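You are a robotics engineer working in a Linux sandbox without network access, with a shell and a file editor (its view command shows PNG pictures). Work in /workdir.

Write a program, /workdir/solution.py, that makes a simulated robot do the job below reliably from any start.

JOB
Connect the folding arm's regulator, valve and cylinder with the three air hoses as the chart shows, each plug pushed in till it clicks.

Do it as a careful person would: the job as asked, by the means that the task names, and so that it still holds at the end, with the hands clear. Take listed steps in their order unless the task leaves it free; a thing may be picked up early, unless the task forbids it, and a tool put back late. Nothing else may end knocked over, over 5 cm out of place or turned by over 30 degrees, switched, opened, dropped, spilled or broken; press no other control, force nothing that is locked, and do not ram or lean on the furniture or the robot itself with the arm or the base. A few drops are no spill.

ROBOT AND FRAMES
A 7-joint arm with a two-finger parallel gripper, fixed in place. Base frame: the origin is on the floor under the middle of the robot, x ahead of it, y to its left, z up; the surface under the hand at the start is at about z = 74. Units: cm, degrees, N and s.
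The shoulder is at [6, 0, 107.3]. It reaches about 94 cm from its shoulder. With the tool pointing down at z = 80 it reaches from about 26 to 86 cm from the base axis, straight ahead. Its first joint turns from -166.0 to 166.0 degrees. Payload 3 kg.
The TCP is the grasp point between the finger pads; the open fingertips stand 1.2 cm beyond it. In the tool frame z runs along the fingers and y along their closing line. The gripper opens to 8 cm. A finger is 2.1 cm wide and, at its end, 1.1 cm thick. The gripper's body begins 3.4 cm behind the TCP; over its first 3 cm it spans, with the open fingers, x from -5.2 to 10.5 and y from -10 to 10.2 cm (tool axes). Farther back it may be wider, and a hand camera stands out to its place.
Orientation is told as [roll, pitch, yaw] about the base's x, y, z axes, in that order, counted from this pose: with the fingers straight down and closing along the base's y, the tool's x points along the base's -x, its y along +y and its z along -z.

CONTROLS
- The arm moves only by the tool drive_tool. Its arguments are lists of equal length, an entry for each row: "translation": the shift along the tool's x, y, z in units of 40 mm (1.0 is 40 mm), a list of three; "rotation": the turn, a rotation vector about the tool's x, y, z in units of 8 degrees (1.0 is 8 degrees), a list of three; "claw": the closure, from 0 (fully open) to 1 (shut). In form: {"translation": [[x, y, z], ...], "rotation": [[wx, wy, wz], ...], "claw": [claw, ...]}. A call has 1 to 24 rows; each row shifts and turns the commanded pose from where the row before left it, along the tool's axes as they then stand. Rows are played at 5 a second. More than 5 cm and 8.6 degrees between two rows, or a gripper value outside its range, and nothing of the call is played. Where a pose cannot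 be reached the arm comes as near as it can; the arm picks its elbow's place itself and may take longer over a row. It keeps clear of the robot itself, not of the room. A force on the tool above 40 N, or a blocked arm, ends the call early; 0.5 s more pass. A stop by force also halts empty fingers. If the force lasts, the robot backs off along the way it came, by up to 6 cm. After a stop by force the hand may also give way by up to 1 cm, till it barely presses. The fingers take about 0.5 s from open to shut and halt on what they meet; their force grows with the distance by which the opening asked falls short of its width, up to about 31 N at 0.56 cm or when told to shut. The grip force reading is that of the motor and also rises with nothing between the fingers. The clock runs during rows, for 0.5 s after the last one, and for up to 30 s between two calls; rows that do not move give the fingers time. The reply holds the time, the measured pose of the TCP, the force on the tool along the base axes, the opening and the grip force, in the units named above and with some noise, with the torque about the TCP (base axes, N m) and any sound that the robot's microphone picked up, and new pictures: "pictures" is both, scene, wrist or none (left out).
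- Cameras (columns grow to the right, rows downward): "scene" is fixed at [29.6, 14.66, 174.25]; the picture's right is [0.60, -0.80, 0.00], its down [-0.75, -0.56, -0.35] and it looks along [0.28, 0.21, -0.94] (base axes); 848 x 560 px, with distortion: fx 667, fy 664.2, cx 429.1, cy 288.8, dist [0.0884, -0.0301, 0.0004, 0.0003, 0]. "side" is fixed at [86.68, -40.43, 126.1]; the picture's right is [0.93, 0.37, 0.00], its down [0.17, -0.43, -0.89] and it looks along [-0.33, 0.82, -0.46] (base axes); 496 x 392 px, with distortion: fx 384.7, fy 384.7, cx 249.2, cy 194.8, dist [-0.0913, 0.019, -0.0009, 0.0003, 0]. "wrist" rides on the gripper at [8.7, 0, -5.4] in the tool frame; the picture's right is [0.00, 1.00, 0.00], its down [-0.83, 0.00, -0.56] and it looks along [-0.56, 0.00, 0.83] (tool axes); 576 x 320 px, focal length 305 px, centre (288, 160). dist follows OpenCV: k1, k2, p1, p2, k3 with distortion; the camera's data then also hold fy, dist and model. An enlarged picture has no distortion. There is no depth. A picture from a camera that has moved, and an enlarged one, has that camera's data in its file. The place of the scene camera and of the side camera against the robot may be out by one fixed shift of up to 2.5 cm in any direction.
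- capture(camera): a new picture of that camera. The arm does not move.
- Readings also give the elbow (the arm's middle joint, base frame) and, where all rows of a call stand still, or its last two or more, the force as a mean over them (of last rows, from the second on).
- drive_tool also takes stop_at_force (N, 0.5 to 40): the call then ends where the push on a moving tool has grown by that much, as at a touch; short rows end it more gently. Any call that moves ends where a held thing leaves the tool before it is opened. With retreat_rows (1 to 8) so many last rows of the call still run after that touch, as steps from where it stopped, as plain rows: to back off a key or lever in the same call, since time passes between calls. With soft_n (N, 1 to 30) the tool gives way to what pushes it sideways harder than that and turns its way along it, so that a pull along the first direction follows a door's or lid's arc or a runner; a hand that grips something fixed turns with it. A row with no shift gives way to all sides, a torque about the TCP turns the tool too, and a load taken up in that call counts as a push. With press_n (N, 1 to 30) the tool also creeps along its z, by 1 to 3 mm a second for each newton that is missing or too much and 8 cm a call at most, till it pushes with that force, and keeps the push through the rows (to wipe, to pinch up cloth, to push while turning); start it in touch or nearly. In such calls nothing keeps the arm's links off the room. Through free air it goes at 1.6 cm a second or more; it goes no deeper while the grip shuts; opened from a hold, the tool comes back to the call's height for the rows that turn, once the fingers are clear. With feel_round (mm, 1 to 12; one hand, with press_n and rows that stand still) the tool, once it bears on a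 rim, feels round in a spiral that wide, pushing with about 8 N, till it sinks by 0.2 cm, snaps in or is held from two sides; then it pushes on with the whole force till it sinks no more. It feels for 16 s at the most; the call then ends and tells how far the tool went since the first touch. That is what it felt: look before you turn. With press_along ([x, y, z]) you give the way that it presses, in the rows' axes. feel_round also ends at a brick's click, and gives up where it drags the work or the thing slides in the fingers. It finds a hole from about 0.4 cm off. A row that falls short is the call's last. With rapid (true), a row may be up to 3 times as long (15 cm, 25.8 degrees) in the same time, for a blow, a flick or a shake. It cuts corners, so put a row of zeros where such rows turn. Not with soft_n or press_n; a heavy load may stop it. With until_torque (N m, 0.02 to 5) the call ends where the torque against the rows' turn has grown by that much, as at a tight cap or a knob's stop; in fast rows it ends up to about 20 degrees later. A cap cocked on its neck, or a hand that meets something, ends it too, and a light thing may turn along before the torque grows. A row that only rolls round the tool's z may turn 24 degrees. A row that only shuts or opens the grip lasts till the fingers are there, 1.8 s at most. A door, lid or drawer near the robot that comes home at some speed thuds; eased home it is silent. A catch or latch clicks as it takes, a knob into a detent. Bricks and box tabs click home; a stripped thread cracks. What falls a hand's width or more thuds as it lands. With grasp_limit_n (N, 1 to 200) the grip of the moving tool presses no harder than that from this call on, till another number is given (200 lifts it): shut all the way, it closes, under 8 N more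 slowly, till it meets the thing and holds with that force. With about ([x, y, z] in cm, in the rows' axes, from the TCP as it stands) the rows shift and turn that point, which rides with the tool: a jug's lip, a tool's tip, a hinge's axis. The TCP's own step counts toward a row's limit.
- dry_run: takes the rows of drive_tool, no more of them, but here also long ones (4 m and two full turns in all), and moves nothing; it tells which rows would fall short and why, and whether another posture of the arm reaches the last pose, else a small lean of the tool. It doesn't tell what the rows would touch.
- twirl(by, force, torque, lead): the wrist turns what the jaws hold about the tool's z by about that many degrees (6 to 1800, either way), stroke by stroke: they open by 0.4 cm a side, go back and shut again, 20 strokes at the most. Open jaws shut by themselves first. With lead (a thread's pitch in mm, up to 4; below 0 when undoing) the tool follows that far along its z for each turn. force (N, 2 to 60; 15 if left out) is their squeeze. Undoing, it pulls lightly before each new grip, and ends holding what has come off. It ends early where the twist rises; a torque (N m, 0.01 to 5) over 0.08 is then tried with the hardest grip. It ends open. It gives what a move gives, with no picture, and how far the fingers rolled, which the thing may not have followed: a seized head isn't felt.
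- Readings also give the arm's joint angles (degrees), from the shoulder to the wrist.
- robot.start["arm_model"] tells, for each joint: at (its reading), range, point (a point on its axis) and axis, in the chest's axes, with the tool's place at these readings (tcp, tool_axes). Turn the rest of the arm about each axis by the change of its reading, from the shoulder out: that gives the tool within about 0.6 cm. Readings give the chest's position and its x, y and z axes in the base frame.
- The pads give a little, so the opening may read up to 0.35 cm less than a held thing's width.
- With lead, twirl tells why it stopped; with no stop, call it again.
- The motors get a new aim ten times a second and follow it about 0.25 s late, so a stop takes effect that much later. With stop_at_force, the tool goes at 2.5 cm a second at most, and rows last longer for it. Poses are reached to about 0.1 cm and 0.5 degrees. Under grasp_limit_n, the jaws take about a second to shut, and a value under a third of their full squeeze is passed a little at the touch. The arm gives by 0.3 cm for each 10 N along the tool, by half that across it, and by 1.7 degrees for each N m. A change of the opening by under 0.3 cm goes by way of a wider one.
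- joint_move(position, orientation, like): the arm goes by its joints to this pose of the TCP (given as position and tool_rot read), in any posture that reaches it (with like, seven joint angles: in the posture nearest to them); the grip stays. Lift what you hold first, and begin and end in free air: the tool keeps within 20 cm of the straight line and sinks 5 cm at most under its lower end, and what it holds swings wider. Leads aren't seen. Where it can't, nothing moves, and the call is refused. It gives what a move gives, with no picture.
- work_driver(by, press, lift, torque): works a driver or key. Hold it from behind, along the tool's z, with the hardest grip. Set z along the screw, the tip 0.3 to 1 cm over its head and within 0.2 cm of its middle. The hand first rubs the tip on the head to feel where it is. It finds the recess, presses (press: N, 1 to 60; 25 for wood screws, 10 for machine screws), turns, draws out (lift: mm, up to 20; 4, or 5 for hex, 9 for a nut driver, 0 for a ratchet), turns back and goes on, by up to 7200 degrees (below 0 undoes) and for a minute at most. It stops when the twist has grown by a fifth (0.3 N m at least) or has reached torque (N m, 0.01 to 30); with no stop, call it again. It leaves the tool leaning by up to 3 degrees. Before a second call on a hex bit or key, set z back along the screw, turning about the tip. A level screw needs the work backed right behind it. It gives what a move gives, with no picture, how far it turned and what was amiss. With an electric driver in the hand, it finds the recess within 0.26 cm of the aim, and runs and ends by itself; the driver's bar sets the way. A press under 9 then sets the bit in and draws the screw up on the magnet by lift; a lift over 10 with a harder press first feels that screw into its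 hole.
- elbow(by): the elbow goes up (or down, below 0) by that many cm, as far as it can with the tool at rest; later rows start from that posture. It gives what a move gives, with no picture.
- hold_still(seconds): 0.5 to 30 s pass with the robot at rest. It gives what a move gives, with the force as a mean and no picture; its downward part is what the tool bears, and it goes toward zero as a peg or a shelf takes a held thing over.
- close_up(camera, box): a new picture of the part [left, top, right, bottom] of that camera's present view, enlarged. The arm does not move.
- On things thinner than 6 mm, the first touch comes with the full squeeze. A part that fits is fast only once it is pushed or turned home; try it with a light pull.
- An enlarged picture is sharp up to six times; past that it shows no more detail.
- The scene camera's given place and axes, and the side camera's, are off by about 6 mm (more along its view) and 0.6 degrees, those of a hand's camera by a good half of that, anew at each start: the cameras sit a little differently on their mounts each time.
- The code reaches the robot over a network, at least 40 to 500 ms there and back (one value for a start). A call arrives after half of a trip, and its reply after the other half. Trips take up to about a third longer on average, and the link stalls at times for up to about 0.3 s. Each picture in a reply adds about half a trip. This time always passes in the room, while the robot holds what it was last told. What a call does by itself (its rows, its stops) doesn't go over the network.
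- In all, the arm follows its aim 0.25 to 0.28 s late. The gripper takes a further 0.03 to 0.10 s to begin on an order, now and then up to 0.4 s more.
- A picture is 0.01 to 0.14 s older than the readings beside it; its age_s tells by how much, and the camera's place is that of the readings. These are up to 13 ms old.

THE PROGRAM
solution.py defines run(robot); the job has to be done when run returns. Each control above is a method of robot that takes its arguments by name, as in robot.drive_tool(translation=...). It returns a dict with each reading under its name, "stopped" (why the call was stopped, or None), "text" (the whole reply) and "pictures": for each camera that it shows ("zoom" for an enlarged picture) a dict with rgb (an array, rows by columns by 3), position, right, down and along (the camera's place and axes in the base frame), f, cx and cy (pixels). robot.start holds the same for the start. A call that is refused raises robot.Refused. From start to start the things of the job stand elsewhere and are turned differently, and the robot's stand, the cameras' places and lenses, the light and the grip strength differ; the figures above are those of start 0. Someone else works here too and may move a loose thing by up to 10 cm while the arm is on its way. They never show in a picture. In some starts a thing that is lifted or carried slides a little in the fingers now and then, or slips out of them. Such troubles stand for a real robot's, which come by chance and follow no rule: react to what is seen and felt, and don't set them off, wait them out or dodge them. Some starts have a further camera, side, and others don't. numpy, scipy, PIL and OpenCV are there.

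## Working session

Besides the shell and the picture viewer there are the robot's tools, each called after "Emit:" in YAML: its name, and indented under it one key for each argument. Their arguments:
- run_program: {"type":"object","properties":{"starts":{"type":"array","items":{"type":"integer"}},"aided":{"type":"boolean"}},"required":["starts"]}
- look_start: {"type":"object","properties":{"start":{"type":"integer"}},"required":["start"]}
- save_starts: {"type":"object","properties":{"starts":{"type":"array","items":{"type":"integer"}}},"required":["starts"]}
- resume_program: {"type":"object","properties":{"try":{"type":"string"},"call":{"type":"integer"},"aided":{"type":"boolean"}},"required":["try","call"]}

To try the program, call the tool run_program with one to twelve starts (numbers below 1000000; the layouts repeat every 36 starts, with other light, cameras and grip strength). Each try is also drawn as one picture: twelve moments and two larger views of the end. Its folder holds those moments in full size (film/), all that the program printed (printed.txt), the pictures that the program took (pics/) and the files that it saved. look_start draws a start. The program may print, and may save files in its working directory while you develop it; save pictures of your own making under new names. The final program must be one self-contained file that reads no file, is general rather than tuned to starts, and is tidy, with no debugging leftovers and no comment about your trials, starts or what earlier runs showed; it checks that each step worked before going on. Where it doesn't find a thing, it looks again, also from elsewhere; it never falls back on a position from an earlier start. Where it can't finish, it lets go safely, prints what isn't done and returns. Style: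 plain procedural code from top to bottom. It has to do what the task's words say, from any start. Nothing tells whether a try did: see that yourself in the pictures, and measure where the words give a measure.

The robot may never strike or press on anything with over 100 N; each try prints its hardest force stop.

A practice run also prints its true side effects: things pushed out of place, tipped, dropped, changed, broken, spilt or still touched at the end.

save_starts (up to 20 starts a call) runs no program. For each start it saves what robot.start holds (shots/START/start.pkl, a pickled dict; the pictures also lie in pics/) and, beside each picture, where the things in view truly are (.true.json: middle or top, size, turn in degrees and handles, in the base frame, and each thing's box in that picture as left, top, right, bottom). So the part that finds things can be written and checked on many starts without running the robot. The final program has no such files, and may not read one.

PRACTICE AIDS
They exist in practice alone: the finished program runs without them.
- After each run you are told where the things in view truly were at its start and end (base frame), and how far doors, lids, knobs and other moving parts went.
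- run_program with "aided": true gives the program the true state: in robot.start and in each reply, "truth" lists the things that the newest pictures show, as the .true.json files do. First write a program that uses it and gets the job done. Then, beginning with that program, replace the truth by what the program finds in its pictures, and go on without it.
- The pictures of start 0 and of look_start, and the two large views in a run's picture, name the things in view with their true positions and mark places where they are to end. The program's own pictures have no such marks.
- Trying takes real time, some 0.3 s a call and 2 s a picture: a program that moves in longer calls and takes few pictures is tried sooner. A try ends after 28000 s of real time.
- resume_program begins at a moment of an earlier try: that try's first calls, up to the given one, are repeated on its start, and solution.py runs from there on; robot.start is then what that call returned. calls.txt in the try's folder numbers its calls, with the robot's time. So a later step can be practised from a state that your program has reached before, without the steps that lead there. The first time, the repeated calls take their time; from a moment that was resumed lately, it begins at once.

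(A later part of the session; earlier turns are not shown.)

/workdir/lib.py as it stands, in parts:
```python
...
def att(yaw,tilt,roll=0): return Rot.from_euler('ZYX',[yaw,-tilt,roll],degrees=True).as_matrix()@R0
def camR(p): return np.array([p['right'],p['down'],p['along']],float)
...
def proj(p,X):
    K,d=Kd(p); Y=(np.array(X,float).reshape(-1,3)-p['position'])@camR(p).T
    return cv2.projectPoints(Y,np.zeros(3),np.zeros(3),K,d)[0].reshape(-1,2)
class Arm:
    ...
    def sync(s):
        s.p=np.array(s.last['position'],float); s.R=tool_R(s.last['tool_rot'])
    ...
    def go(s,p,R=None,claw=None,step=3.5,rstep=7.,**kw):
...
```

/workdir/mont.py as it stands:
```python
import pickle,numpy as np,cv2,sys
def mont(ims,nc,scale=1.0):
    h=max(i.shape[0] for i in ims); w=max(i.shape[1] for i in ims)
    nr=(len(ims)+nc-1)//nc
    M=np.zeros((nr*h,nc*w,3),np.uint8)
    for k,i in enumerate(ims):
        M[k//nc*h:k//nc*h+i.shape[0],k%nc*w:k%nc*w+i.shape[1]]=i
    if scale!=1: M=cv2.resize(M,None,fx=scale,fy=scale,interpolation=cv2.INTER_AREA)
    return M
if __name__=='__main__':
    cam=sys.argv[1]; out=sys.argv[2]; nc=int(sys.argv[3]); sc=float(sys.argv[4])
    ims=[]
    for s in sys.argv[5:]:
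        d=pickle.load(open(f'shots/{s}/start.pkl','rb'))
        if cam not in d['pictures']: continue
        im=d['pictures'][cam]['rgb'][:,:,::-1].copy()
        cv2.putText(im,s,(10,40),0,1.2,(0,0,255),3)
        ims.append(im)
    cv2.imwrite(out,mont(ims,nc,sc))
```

View /workdir/v/a.png

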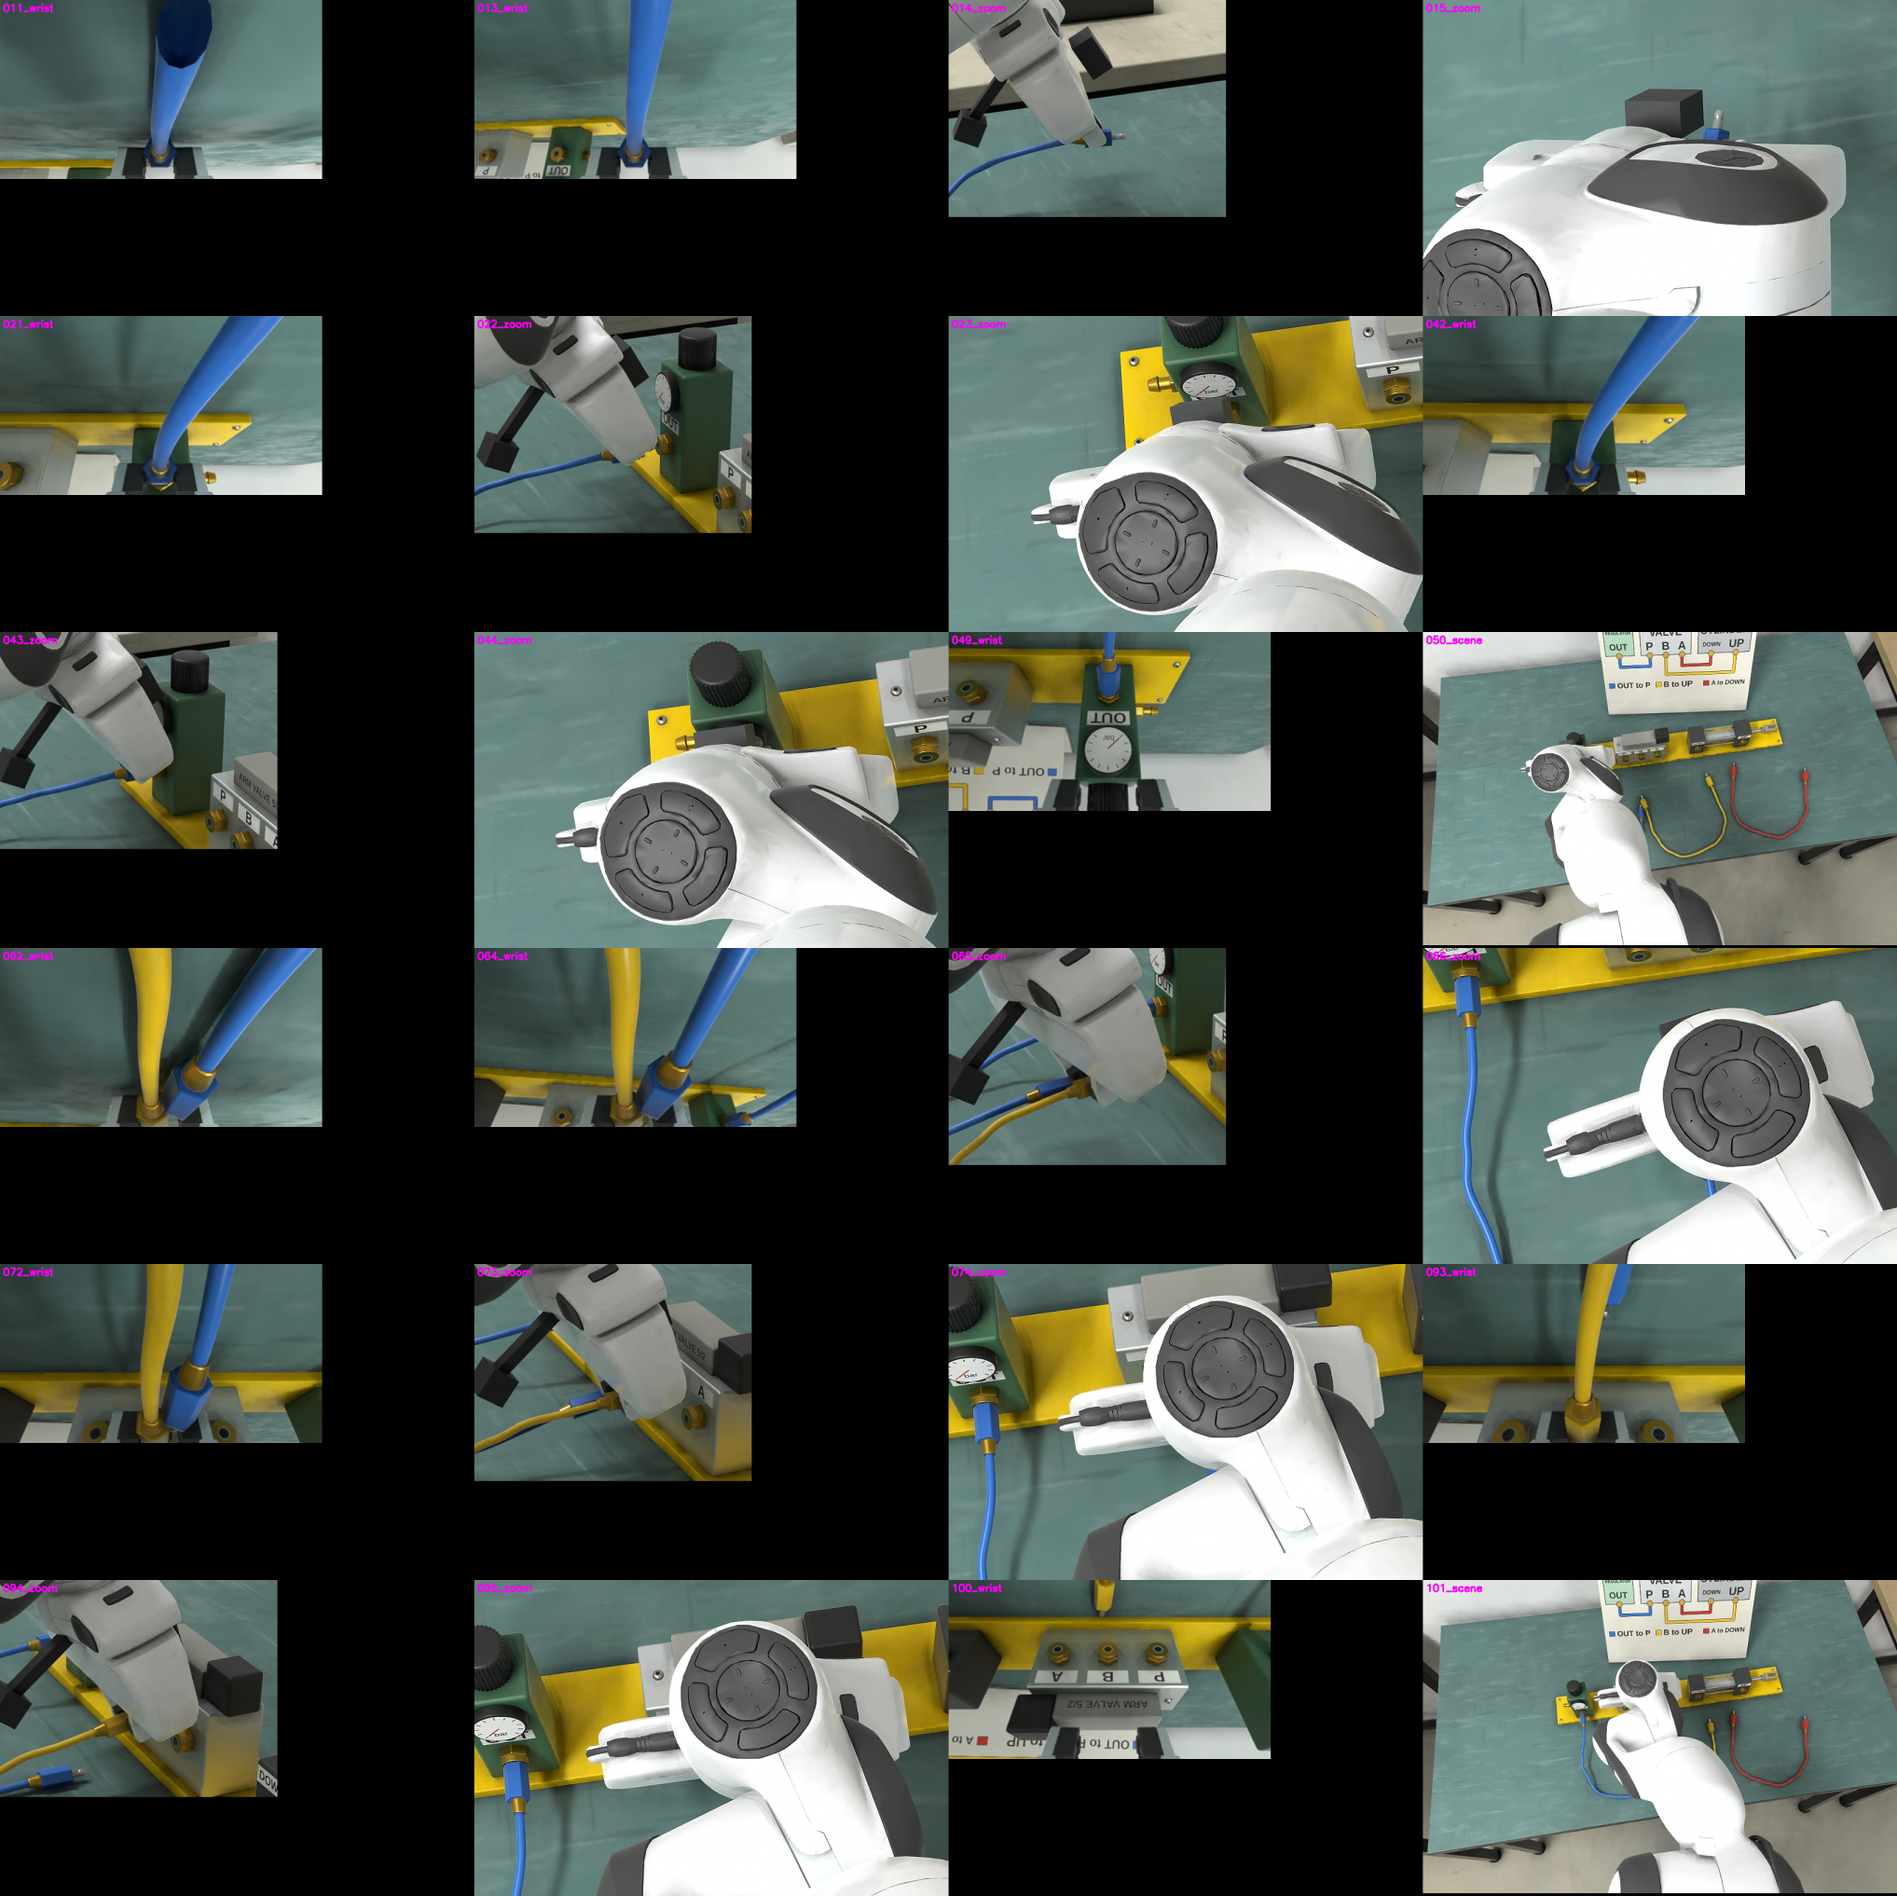

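```bash
cd /workdir; sed -n 10,45p runs/007_start0/calls.txt | tr '\n' ';'; cat lib.py > solution.py; cat >> solution.py <<'E'
def run(robot):
    A=Arm(robot); A.claw=1; yaw=45.
    f=np.array([np.cos(np.radians(yaw)),np.sin(np.radians(yaw)),0])
    for i in range(16):
        A.go(A.p+f*.2); print([l for l in A.last['text'].split('\n') if not l.startswith(('chest','elbow','joint','tool_rot','wrist','finger'))])
    print(A.last.keys())
    for i in range(14):
        A.go(A.p-f*.2); print([l for l in A.last['text'].split('\n') if not l.startswith(('chest','elbow','joint','tool_rot','wrist','finger'))])
E
```

```text
10 10.7 s capture;11 11.9 s drive_tool;12 11.9 s capture;13 12.1 s close_up;14 12.2 s close_up;15 14.4 s drive_tool;16 15.2 s drive_tool;17 16.0 s drive_tool;18 16.8 s drive_tool;19 16.9 s capture;20 17.0 s close_up;21 17.1 s close_up;22 18.0 s drive_tool;23 18.8 s drive_tool;24 19.6 s drive_tool;25 20.4 s drive_tool;26 21.2 s drive_tool;27 21.9 s drive_tool;28 22.7 s drive_tool;29 23.5 s drive_tool;30 24.4 s drive_tool;31 25.2 s drive_tool;32 26.0 s drive_tool;33 26.8 s drive_tool;34 27.6 s drive_tool;35 28.4 s drive_tool;36 29.1 s drive_tool;37 29.9 s drive_tool;38 30.0 s capture;39 30.1 s close_up;40 30.2 s close_up;41 31.1 s drive_tool;42 32.9 s drive_tool;43 34.1 s drive_tool;44 34.2 s capture;45 34.3 s capture;
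```

Emit:
resume_program:
  try: "007_start0"
  call: 20

```text
start 0: the program ran to its end; ended at 41 s after 30 calls; force stops 0; side effects: ar blue a is still touched; picture: runs/008_start0/film.png
truly, at the start (base frame, cm): blue air hose middle [25.8, 45.5, 74.3]; blue hose plug middle [30.0, 60.5, 74.7], turned -55.0 degrees; blue hose plug middle [41.3, 44.0, 74.7], turned -55.0 degrees; red air hose middle [69.4, 11.5, 74.4]; red hose plug middle [74.5, 26.2, 74.7], turned -59.0 degrees; red hose plug middle [84.9, 9.1, 74.7], turned -59.0 degrees; yellow air hose middle [52.8, 25.6, 74.4]; yellow hose plug middle [51.1, 41.2, 74.7], turned -34.0 degrees; yellow hose plug middle [67.7, 30.1, 74.7], turned -34.0 degrees
truly, at the end (base frame, cm): blue air hose middle [37.4, 43.5, 75.7]; blue hose plug middle [46.8, 58.3, 79.2], turned -45.0 degrees; blue hose plug middle [48.5, 40.1, 74.7], turned -50.0 degrees; red air hose middle [69.4, 11.5, 74.4]; red hose plug middle [74.5, 26.2, 74.7], turned -59.0 degrees; red hose plug middle [84.9, 9.1, 74.7], turned -59.0 degrees; yellow air hose middle [52.8, 25.6, 74.4]; yellow hose plug middle [51.3, 41.0, 74.7], turned -35.0 degrees; yellow hose plug middle [67.7, 30.1, 74.7], turned -34.0 degrees; hose chart middle [88.6, 56.8, 87.3], turned -52.0 degrees
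', 'position: [46.65, 58.01, 80.23]', 'contact_force: [-1.7, 0.1, -0.7]']
['time: 21.6', 'position: [46.73, 58.1, 80.22]', 'contact_force: [-3.6, -1.8, -0.4]']
['time: 22.4', 'position: [46.84, 58.19, 80.22]', 'contact_force: [-2.1, -1.6, -0.4]']
['time: 23.2', 'position: [46.95, 58.29, 80.2]', 'contact_force: [-4.1, -0.7, -0.4]']
['time: 24.0', 'position: [47.0, 58.36, 80.22]', 'contact_force: [-6.0, -4.4, 0.8]']
['time: 24.8', 'position: [47.09, 58.44, 80.23]', 'contact_force: [-9.9, -6.0, 1.2]']
['time: 25.5', 'position: [47.28, 58.62, 80.23]', 'contact_force: [-5.7, -6.1, -1.8]']
['time: 26.3', 'position: [47.4, 58.74, 80.23]', 'contact_force: [-7.4, -7.7, -1.6]', 'heard: snap']
['time: 27.1', 'position: [47.41, 58.74, 80.23]', 'contact_force: [-12.0, -13.3, 1.7]']
['time: 27.9', 'position: [47.42, 58.74, 80.23]', 'contact_force: [-15.9, -15.3, 0.8]']
['time: 28.7', 'position: [47.44, 58.75, 80.21]', 'contact_force: [-19.9, -19.1, 3.4]']
['time: 29.5', 'position: [47.45, 58.77, 80.2]', 'contact_force: [-22.9, -26.9, 4.5]']
dict_keys(['stopped', 'text', 'time', 'position', 'tool_rot', 'contact_force', 'wrist_torque', 'finger_gap', 'finger_force', 'joint angles', 'elbow', "joints allow a turn about the tool's z of", 'chest position', 'chest axes', 'pictures'])
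['time: 30.3', 'position: [47.45, 58.77, 80.2]', 'contact_force: [-21.6, -22.9, 3.3]']
['time: 31.1', 'position: [47.45, 58.77, 80.19]', 'contact_force: [-17.0, -17.3, 0.2]']
['time: 31.9', 'position: [47.45, 58.76, 80.18]', 'contact_force: [-10.1, -12.3, 0.3]']
['time: 32.7', 'position: [47.45, 58.76, 80.18]', 'contact_force: [-8.8, -7.5, -1.1]']
['time: 33.5', 'position: [47.43, 58.74, 80.18]', 'contact_force: [-5.3, -3.9, -2.7]']
['time: 34.2', 'position: [47.42, 58.74, 80.18]', 'contact_force: [-0.2, 0.3, -3.4]']
['time: 35.0', 'position: [47.41, 58.73, 80.18]', 'contact_force: [4.1, 5.2, -5.7]']
['time: 35.8', 'position: [47.33, 58.67, 80.17]', 'contact_force: [5.5, 6.9, -5.3]']
['time: 36.6', 'position: [47.2, 58.54, 80.15]', 'contact_force: [4.9, 8.0, -4.2]']
['time: 37.4', 'position: [46.99, 58.34, 80.16]', 'contact_force: [1.3, 3.3, -2.1]']
['time: 38.2', 'position: [46.8, 58.13, 80.15]', 'contact_force: [0.1, 3.0, -3.1]']
['time: 39.0', 'position: [46.57, 57.91, 80.16]', 'contact_force: [0.4, 0.5, -3.2]', 'heard: pop']
['time: 39.8', 'position: [46.44, 57.83, 80.22]', 'contact_force: [-0.1, -0.5, -0.5]']
['time: 40.5', 'position: [46.27, 57.71, 80.18]', 'contact_force: [-0.5, 0.2, 0.1]']
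```

```bash
cd /workdir; cat lib.py > solution.py; cat >> solution.py <<'E'
def run(robot):
    A=Arm(robot); A.claw=1; yaw=45.
    f=np.array([np.cos(np.radians(yaw)),np.sin(np.radians(yaw)),0]); u=np.array([f[1],-f[0],0]); Z=np.array([0,0,1.])
    T=np.array([47.40,58.74,80.2]); R=att(45,30)
    def pr(tag):
        r=A.last; F=np.array(r['contact_force']); e=np.array(r['position'])-T
        print(tag,r['time'],'pos',np.round([e@f,e@u,e[2]],2),'F',np.round([F@f,F@u,F[2]],1),r['finger_gap'],r['tool_rot'],(r['stopped'] or '')[:150],r.get('heard'))
    def exact(p):
        A.go(A.p+p-np.array(A.last['position']),R)
        for i in range(3):
            e=p-np.array(A.last['position'])
            if np.linalg.norm(e)<.06: break
            A.go(A.p+e*.7,R)
    for du,dz in [(0,0),(.15,0),(.25,0),(0,-.2),(0,.3),(-.35,0)]:
        exact(T-f*1.9+u*du+Z*dz); pr('pre %.2f %.2f'%(du,dz))
        A.go(A.p+f*2.7,step=.2,stop_at_force=18); pr('  push')
        A.go(A.p-f*2.3,step=.3); pr('  back')
    for du,dz in [(.3,0),(0,-.4),(-.35,.35)]:
        exact(T-f*1.6+u*du+Z*dz); pr('pre %.2f %.2f'%(du,dz))
        A.last=robot.drive_tool(translation=[[0,0,0]]*4,rotation=[[0,0,0]]*4,claw=[1]*4,press_n=16,feel_round=6,press_along=(R.T@f).tolist()); pr('  feel'); print(A.last['text']); A.sync()
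        A.go(A.p-f*2.6,step=.3); pr('  back')
    robot.capture(camera='wrist'); robot.close_up(camera='wrist',box=[208,230,368,320])
E
```

```text
(no output)
```

Emit:
resume_program:
  try: "007_start0"
  call: 20

```text
start 0: the program ran to its end; ended at 99 s after 51 calls; force stops 0; side effects: ar blue a is still touched; picture: runs/009_start0/film.png
truly, at the start (base frame, cm): blue air hose middle [25.8, 45.5, 74.3]; blue hose plug middle [30.0, 60.5, 74.7], turned -55.0 degrees; blue hose plug middle [41.3, 44.0, 74.7], turned -55.0 degrees; red air hose middle [69.4, 11.5, 74.4]; red hose plug middle [74.5, 26.2, 74.7], turned -59.0 degrees; red hose plug middle [84.9, 9.1, 74.7], turned -59.0 degrees; yellow air hose middle [52.8, 25.6, 74.4]; yellow hose plug middle [51.1, 41.2, 74.7], turned -34.0 degrees; yellow hose plug middle [67.7, 30.1, 74.7], turned -34.0 degrees
truly, at the end (base frame, cm): blue air hose middle [37.1, 42.9, 75.7]; blue hose plug middle [46.2, 57.5, 79.1], turned -45.0 degrees; blue hose plug middle [48.6, 40.1, 74.7], turned -51.0 degrees; red air hose middle [69.4, 11.5, 74.4]; red hose plug middle [74.5, 26.2, 74.7], turned -59.0 degrees; red hose plug middle [84.9, 9.1, 74.7], turned -59.0 degrees; yellow air hose middle [52.8, 25.6, 74.4]; yellow hose plug middle [51.4, 41.0, 74.7], turned -36.0 degrees; yellow hose plug middle [67.7, 30.1, 74.7], turned -34.0 degrees; hose chart middle [88.6, 56.8, 87.3], turned -52.0 degrees

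elbow: [24.42, 21.26, 123.64]
joints allow a turn about the tool's z of: [150.0, -270.0]
the tool went since the first touch: [0.79, 1.21, 0.05]
chest position: [0.01, 0.02, 107.29]
chest axes: [[1.0, 0.0, 0.0], [0.0, 1.0, -0.0001], [0.0, 0.0001, 1.0]]
heard: snap
stopped in row 4: it sank and bears again, or is held from two sides; the commanded pose is now the measured one
  back 73.1 pos [-2.49 -0.03  0.03] F [ 0.4 -0.4  0.4] 1.54 [-0.2, -28.4, 45.5]  pop
pre 0.00 -0.40 76.3 pos [-1.53  0.04 -0.45] F [-0.2 -0.6 -0.1] 1.54 [0.1, -29.9, 44.9]  None
  feel 83.1 pos [ 0.06  0.02 -0.02] F [-1.5 -0.5 -0.1] 1.54 [-0.4, -28.2, 45.2] stopped in row 4: it sank and bears again, or is held from two sides; the commanded pose is now the measured one snap
time: 83.1
position: [47.46, 58.77, 80.18]
tool_rot: [-0.4, -28.2, 45.2]
contact_force: [-1.4, -0.7, -0.1]
mean force: [-4.73, -5.04, 0.42]
wrist_torque: [-0.04, 0.03, 0.02]
finger_gap: 1.54
finger_force: 31.1
joint angles: [48.4, 45.8, 2.9, 101.2, -44.9, 6.8, 48.4]
elbow: [24.53, 21.56, 123.17]
joints allow a turn about the tool's z of: [150.0, -270.0]
the tool went since the first touch: [0.98, 1.02, 0.46]
chest position: [-0.01, 0.01, 107.29]
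chest axes: [[1.0, 0.0, 0.0001], [0.0, 1.0, 0.0001], [-0.0001, -0.0001, 1.0]]
heard: snap
stopped in row 4: it sank and bears again, or is held from two sides; the commanded pose is now the measured one
  back 85.5 pos [-2.55 -0.01 -0.06] F [ 0.7 -0.6  0.4] 1.54 [-0.4, -28.3, 45.2]  pop
pre -0.35 0.35 88.6 pos [-1.64 -0.34  0.27] F [-0.6 -0.6 -0.8] 1.54 [-0.1, -30.1, 45.1]  None
  feel 96.5 pos [ 0.04 -0.01 -0.04] F [0.  0.6 0. ] 1.54 [-0.4, -28.8, 44.9] stopped in row 4: it sank and bears again, or is held from two sides; the commanded pose is now the measured one snap
time: 96.5
position: [47.42, 58.77, 80.16]
tool_rot: [-0.4, -28.8, 44.9]
contact_force: [0.4, -0.4, 0.0]
mean force: [-5.1, -5.34, 0.76]
wrist_torque: [-0.06, -0.01, -0.02]
finger_gap: 1.54
finger_force: 31.1
joint angles: [49.8, 45.8, 1.3, 101.5, -44.8, 5.7, 49.3]
elbow: [24.35, 21.85, 123.27]
joints allow a turn about the tool's z of: [150.0, -270.0]
the tool went since the first touch: [1.19, 0.79, -0.3]
chest position: [0.0, 0.01, 107.29]
chest axes: [[1.0, 0.0, 0.0], [0.0, 1.0, 0.0], [0.0, 0.0, 1.0]]
heard: snap
stopped in row 4: it sank and bears again, or is held from two sides; the commanded pose is now the measured one
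  back 98.9 pos [-2.58 -0.01 -0.12] F [0.6 0.1 0.5] 1.54 [-0.4, -28.9, 44.9]  pop
```

```bash
cd /workdir; grep -v -E '^(chest|elbow|joint|wrist|finger|tool_rot|time|position|contact)' runs/009_start0/printed.txt | cut -c1-330
```

```text
pre 0.00 0.00 20.0 pos [-1.8   0.03 -0.05] F [-1.  -0.3 -0.8] 1.54 [0.4, -30.0, 45.0]  None
  push 23.3 pos [ 0.02  0.01 -0.01] F [-2.1  0.8 -0.8] 1.54 [0.4, -30.0, 45.0] stopped in row 14: the force on the tool changed by as much as was asked; the commanded pose now lies on the row's line, as far along as the tool got snap
  back 25.5 pos [-2.25  0.01 -0.05] F [ 0.6 -0.1 -0.8] 1.54 [0.4, -30.0, 45.0]  pop
pre 0.15 0.00 27.1 pos [-1.9   0.15  0.04] F [ 0.6 -0.2 -0.4] 1.54 [-0.2, -29.9, 45.3]  None
  push 30.4 pos [ 0.01  0.02 -0.02] F [-0.9 -2.6 -0.3] 1.54 [-0.2, -30.0, 45.5] stopped in row 13: the force on the tool changed by as much as was asked; the commanded pose now lies on the row's line, as far along as the tool got snap
  back 32.6 pos [-2.34  0.16 -0.07] F [-0.2 -0.5  0.4] 1.54 [-0.2, -30.1, 45.0]  pop
pre 0.25 0.00 35.1 pos [-1.89  0.25 -0.05] F [-0.2  0.9  0.1] 1.54 [-0.1, -30.1, 44.6]  None
  push 37.1 pos [-1.38  0.25 -0.02] F [-1.5 -0.8 -0.1] 1.54 [-0.2, -29.9, 44.5] stopped in row 7: the force on the tool changed by as much as was asked; the commanded pose now lies on the row's line, as far along as the tool got None
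  back 39.3 pos [-3.59  0.35 -0.07] F [0.  0.6 0.7] 1.54 [-0.2, -29.9, 44.5]  None
pre 0.00 -0.20 42.4 pos [-1.99  0.03 -0.24] F [-0.4 -0.8 -0.6] 1.54 [0.1, -30.0, 45.2]  None
  push 45.8 pos [-0.01  0.04 -0.09] F [-3.1 -0.6  4.3] 1.54 [0.1, -29.9, 45.3] stopped in row 14: the force on the tool changed by as much as was asked; the commanded pose now lies on the row's line, as far along as the tool got snap
  back 48.0 pos [-2.31  0.02 -0.29] F [-0.1 -0.4 -0.8] 1.54 [0.1, -30.0, 45.2]  pop
pre 0.00 0.30 49.6 pos [-1.9  -0.05  0.3 ] F [-0.5  0.1 -0.4] 1.54 [0.1, -30.3, 44.8]  None
  push 51.5 pos [-1.37 -0.1   0.25] F [-1.6 -0.6 -0.2] 1.54 [0.0, -30.1, 44.9] stopped in row 7: the force on the tool changed by as much as was asked; the commanded pose now lies on the row's line, as far along as the tool got None
  back 53.7 pos [-3.63  0.19  0.19] F [-0.1 -0.4  0.1] 1.54 [0.0, -30.1, 44.9]  None
pre -0.35 0.00 56.9 pos [-1.92 -0.44 -0.12] F [-0.6  0.1 -0.1] 1.54 [0.0, -30.1, 44.9]  None
  push 59.0 pos [-1.39 -0.38 -0.16] F [-1.6 -0.1  0.1] 1.54 [-0.1, -29.6, 44.8] stopped in row 8: the force on the tool changed by as much as was asked; the commanded pose now lies on the row's line, as far along as the tool got None
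  back 61.2 pos [-3.61 -0.47 -0.18] F [-0.1  0.5  0. ] 1.54 [-0.3, -30.1, 44.9]  None
pre 0.30 0.00 64.3 pos [-1.67  0.35 -0.08] F [-0.1  0.4  0.2] 1.54 [0.2, -30.7, 45.1]  None
  feel 70.7 pos [ 0.05  0.02 -0.05] F [-2.4  0.3 -2.8] 1.54 [-0.2, -28.2, 45.5] stopped in row 4: it sank and bears again, or is held from two sides; the commanded pose is now the measured one snap
mean force: [-5.08, -5.07, 0.13]
the tool went since the first touch: [0.79, 1.21, 0.05]
heard: snap
stopped in row 4: it sank and bears again, or is held from two sides; the commanded pose is now the measured one
  back 73.1 pos [-2.49 -0.03  0.03] F [ 0.4 -0.4  0.4] 1.54 [-0.2, -28.4, 45.5]  pop
pre 0.00 -0.40 76.3 pos [-1.53  0.04 -0.45] F [-0.2 -0.6 -0.1] 1.54 [0.1, -29.9, 44.9]  None
  feel 83.1 pos [ 0.06  0.02 -0.02] F [-1.5 -0.5 -0.1] 1.54 [-0.4, -28.2, 45.2] stopped in row 4: it sank and bears again, or is held from two sides; the commanded pose is now the measured one snap
mean force: [-4.73, -5.04, 0.42]
the tool went since the first touch: [0.98, 1.02, 0.46]
heard: snap
stopped in row 4: it sank and bears again, or is held from two sides; the commanded pose is now the measured one
  back 85.5 pos [-2.55 -0.01 -0.06] F [ 0.7 -0.6  0.4] 1.54 [-0.4, -28.3, 45.2]  pop
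pre -0.35 0.35 88.6 pos [-1.64 -0.34  0.27] F [-0.6 -0.6 -0.8] 1.54 [-0.1, -30.1, 45.1]  None
  feel 96.5 pos [ 0.04 -0.01 -0.04] F [0.  0.6 0. ] 1.54 [-0.4, -28.8, 44.9] stopped in row 4: it sank and bears again, or is held from two sides; the commanded pose is now the measured one snap
mean force: [-5.1, -5.34, 0.76]
the tool went since the first touch: [1.19, 0.79, -0.3]
heard: snap
stopped in row 4: it sank and bears again, or is held from two sides; the commanded pose is now the measured one
  back 98.9 pos [-2.58 -0.01 -0.12] F [0.6 0.1 0.5] 1.54 [-0.4, -28.9, 44.9]  pop
```

```bash
cd /workdir; cat > col.py <<'E'
from lib import *
import pickle,json
S={'blue':[],'red':[],'yellow':[],'table':[]}
for s in range(26):
    d=pickle.load(open(f'shots/{s}/start.pkl','rb')); row=[]
    for cam in ['wrist']:
        p=d['pictures'][cam]; im=p['rgb'].astype(float)+4
        L=np.dstack([np.log(im[...,0]/im[...,1]),np.log(im[...,2]/im[...,1]),im[...,1]])
        T=json.load(open(f'shots/{s}/pics/000_{cam}.true.json'))['things']
        t=L[(L[...,0]<-.15)&(L[...,1]<.35)&(L[...,1]>-.3)]
        row.append(('T',np.median(t,0).round(2).tolist()))
        for th in T:
            if 'plug' in th['name']:
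                u,v=proj(p,th['centre'])[0].round().astype(int)
                if 3<u<570 and 3<v<230: row.append((th['name'][0],np.median(L[v-2:v+3,u-2:u+3].reshape(-1,3),0).round(2).tolist()))
    print(s,*row)
E
python3 col.py
```

```text
0 ('T', [-0.27, -0.04, 129.0]) ('b', [-0.69, 0.51, 129.0]) ('b', [-0.72, 0.54, 78.0]) ('y', [0.15, -1.07, 111.0])
1 ('T', [-0.25, 0.01, 127.0]) ('b', [-0.5, 0.45, 92.0]) ('b', [-0.53, 0.49, 63.0]) ('r', [0.97, -0.04, 43.0]) ('y', [0.12, -0.7, 133.0]) ('y', [0.17, -0.96, 82.0])
2 ('T', [-0.29, 0.01, 94.0]) ('r', [1.09, -0.1, 53.0]) ('y', [0.15, -1.2, 158.0]) ('y', [0.15, -1.41, 152.0])
3 ('T', [-0.25, -0.06, 109.0]) ('b', [-0.68, 0.52, 92.0]) ('b', [-0.66, 0.52, 79.0]) ('y', [0.19, -1.64, 148.0])
4 ('T', [-0.22, -0.03, 87.0]) ('b', [-0.3, 0.17, 81.0]) ('b', [-0.54, 0.48, 65.0]) ('y', [0.23, -1.31, 107.0])
5 ('T', [-0.16, -0.12, 112.0]) ('r', [1.25, -0.21, 51.0]) ('y', [0.26, -1.5, 191.0]) ('y', [0.28, -1.75, 176.0])
6 ('T', [-0.18, -0.07, 139.0]) ('b', [-0.54, 0.44, 151.0]) ('r', [1.22, -0.18, 72.0]) ('r', [1.07, -0.17, 53.0]) ('y', [0.13, -1.1, 227.0]) ('y', [0.21, -1.41, 208.0])
7 ('T', [-0.18, -0.09, 111.0]) ('r', [1.11, -0.2, 57.0]) ('y', [0.28, -1.66, 107.0])
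8 ('T', [-0.18, -0.11, 91.0]) ('b', [-0.62, 0.46, 92.0]) ('r', [1.14, -0.18, 48.0]) ('y', [0.22, -1.6, 154.0]) ('y', [0.22, -1.28, 152.0])
9 ('T', [-0.23, -0.03, 141.0]) ('r', [1.15, -0.12, 78.0]) ('r', [1.07, -0.1, 71.0]) ('y', [0.02, -1.37, 254.0]) ('y', [0.13, -1.41, 226.0])
10 ('T', [-0.28, -0.03, 79.0]) ('b', [-0.32, -0.01, 84.0]) ('r', [0.63, -0.07, 48.0]) ('y', [0.16, -1.39, 135.0]) ('y', [0.09, -0.86, 132.0])
11 ('T', [-0.22, -0.08, 120.0]) ('r', [1.14, -0.18, 66.0]) ('r', [0.98, -0.14, 75.0]) ('y', [0.19, -1.44, 182.0])
12 ('T', [-0.28, -0.07, 124.0])
13 ('T', [-0.28, -0.04, 96.0]) ('b', [-0.61, 0.5, 96.0]) ('b', [-0.66, 0.52, 96.0]) ('y', [0.14, -1.14, 122.0])
14 ('T', [-0.21, -0.1, 98.0]) ('b', [-0.56, 0.47, 91.0]) ('r', [1.15, -0.18, 52.0]) ('y', [0.24, -1.67, 133.0]) ('y', [0.22, -1.6, 168.0])
15 ('T', [-0.23, -0.06, 87.0]) ('b', [-0.61, 0.51, 106.0]) ('r', [1.18, -0.19, 47.0]) ('r', [1.16, -0.19, 31.0]) ('y', [0.2, -1.57, 156.0]) ('y', [0.2, -1.62, 120.0])
16 ('T', [-0.25, -0.03, 121.0]) ('b', [-0.73, 0.57, 77.0]) ('y', [0.18, -1.52, 196.0])
17 ('T', [-0.22, -0.1, 117.0]) ('b', [-0.57, 0.45, 131.0]) ('r', [1.2, -0.2, 56.0]) ('r', [1.09, -0.21, 37.0]) ('y', [0.21, -1.67, 192.0]) ('y', [0.23, -1.65, 117.0])
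18 ('T', [-0.18, -0.07, 127.0]) ('r', [1.22, -0.18, 67.0]) ('y', [0.23, -1.42, 202.0])
19 ('T', [-0.21, -0.05, 111.0]) ('r', [1.21, -0.15, 59.0]) ('y', [0.21, -1.47, 185.0])
20 ('T', [-0.22, -0.08, 123.0]) ('b', [-0.56, 0.46, 86.0]) ('b', [-0.57, 0.49, 77.0]) ('y', [0.22, -1.42, 159.0])
21 ('T', [-0.22, -0.03, 114.0]) ('b', [-0.58, 0.52, 124.0]) ('r', [1.18, -0.13, 56.0]) ('r', [1.09, -0.11, 46.0]) ('y', [0.2, -1.37, 200.0]) ('y', [0.2, -1.56, 186.0])
22 ('T', [-0.27, -0.03, 96.0]) ('r', [1.09, -0.11, 44.0]) ('r', [0.9, -0.08, 53.0]) ('y', [0.18, -1.49, 121.0])
23 ('T', [-0.21, -0.06, 133.0]) ('b', [-0.63, 0.51, 124.0])
24 ('T', [-0.32, 0.0, 124.0]) ('b', [-0.81, 0.57, 105.0])
25 ('T', [-0.25, -0.02, 122.0]) ('b', [-0.62, 0.51, 138.0]) ('r', [1.03, -0.11, 50.0]) ('y', [0.16, -1.42, 207.0]) ('y', [0.19, -1.44, 129.0])
```

```bash
cd /workdir; cat > geo.py <<'E'
from lib import *
import pickle
from mont import mont
log=pickle.load(open('runs/004_start0/log.pkl','rb'))+pickle.load(open('runs/005_start0/log.pkl','rb'))+pickle.load(open('runs/006_start0/log.pkl','rb'))
d={t:list(r['pictures'].values())[0] for t,r in log}
x=np.r_[-0.022,-0.182,0.615,np.radians([0.054,0.298,-0.062])]
def fix(p):
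    q=dict(p); R=camR(p); q['position']=p['position']+x[:3]@R
    R=Rot.from_rotvec(x[3:6]).as_matrix().T@R; q['right'],q['down'],q['along']=R
    q['cx']=p['cx']-.5; q['cy']=p['cy']-.5
    return q
O=np.array([60.45,48.32,74.]); Rw=Rot.from_euler('z',45,degrees=True).as_matrix()
boxes=[((-.3,8.7),(-42,24),(0,1)),((1,5.6),(14.2,18.8),(1,14.6)),((.1,1),(14.5,18.5),(9.2,13.4)),((1.5,5),(14.8,18.2),(14.6,18)),
((1,5.6),(-7,7),(1,8.4)),((1.8,5),(-7.6,5),(8.4,11.4)),((1,5.6),(-18,-14),(1,8.4)),((1,5.6),(-31,-27),(1,8.4))]
ims=[]
for t in ['over','reg0','reg1','reg2','reg3','Bhi','DOWNhi','c2']:
    p=fix(d[t]); im=cv2.resize(p['rgb'][:,:,::-1],None,fx=1.7,fy=1.7,interpolation=cv2.INTER_CUBIC)
    for b in boxes:
        C=np.array([[b[0][i],b[1][j],b[2][k]] for i in (0,1) for j in (0,1) for k in (0,1)],float)
        W=C@Rw.T+O
        if ((W-p['position'])@p['along']).min()<1: continue
        uv=(proj(p,W)+.5)*1.7-.5
        for a in range(8):
            for m in (1,2,4):
                if a&m==0: cv2.line(im,tuple(uv[a].round().astype(int).tolist()),tuple(uv[a|m].round().astype(int).tolist()),(255,0,255),1)
    ims.append(im)
cv2.imwrite('v/a.png',mont(ims,2))
E
python3 geo.py
```

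```text
(no output)
```

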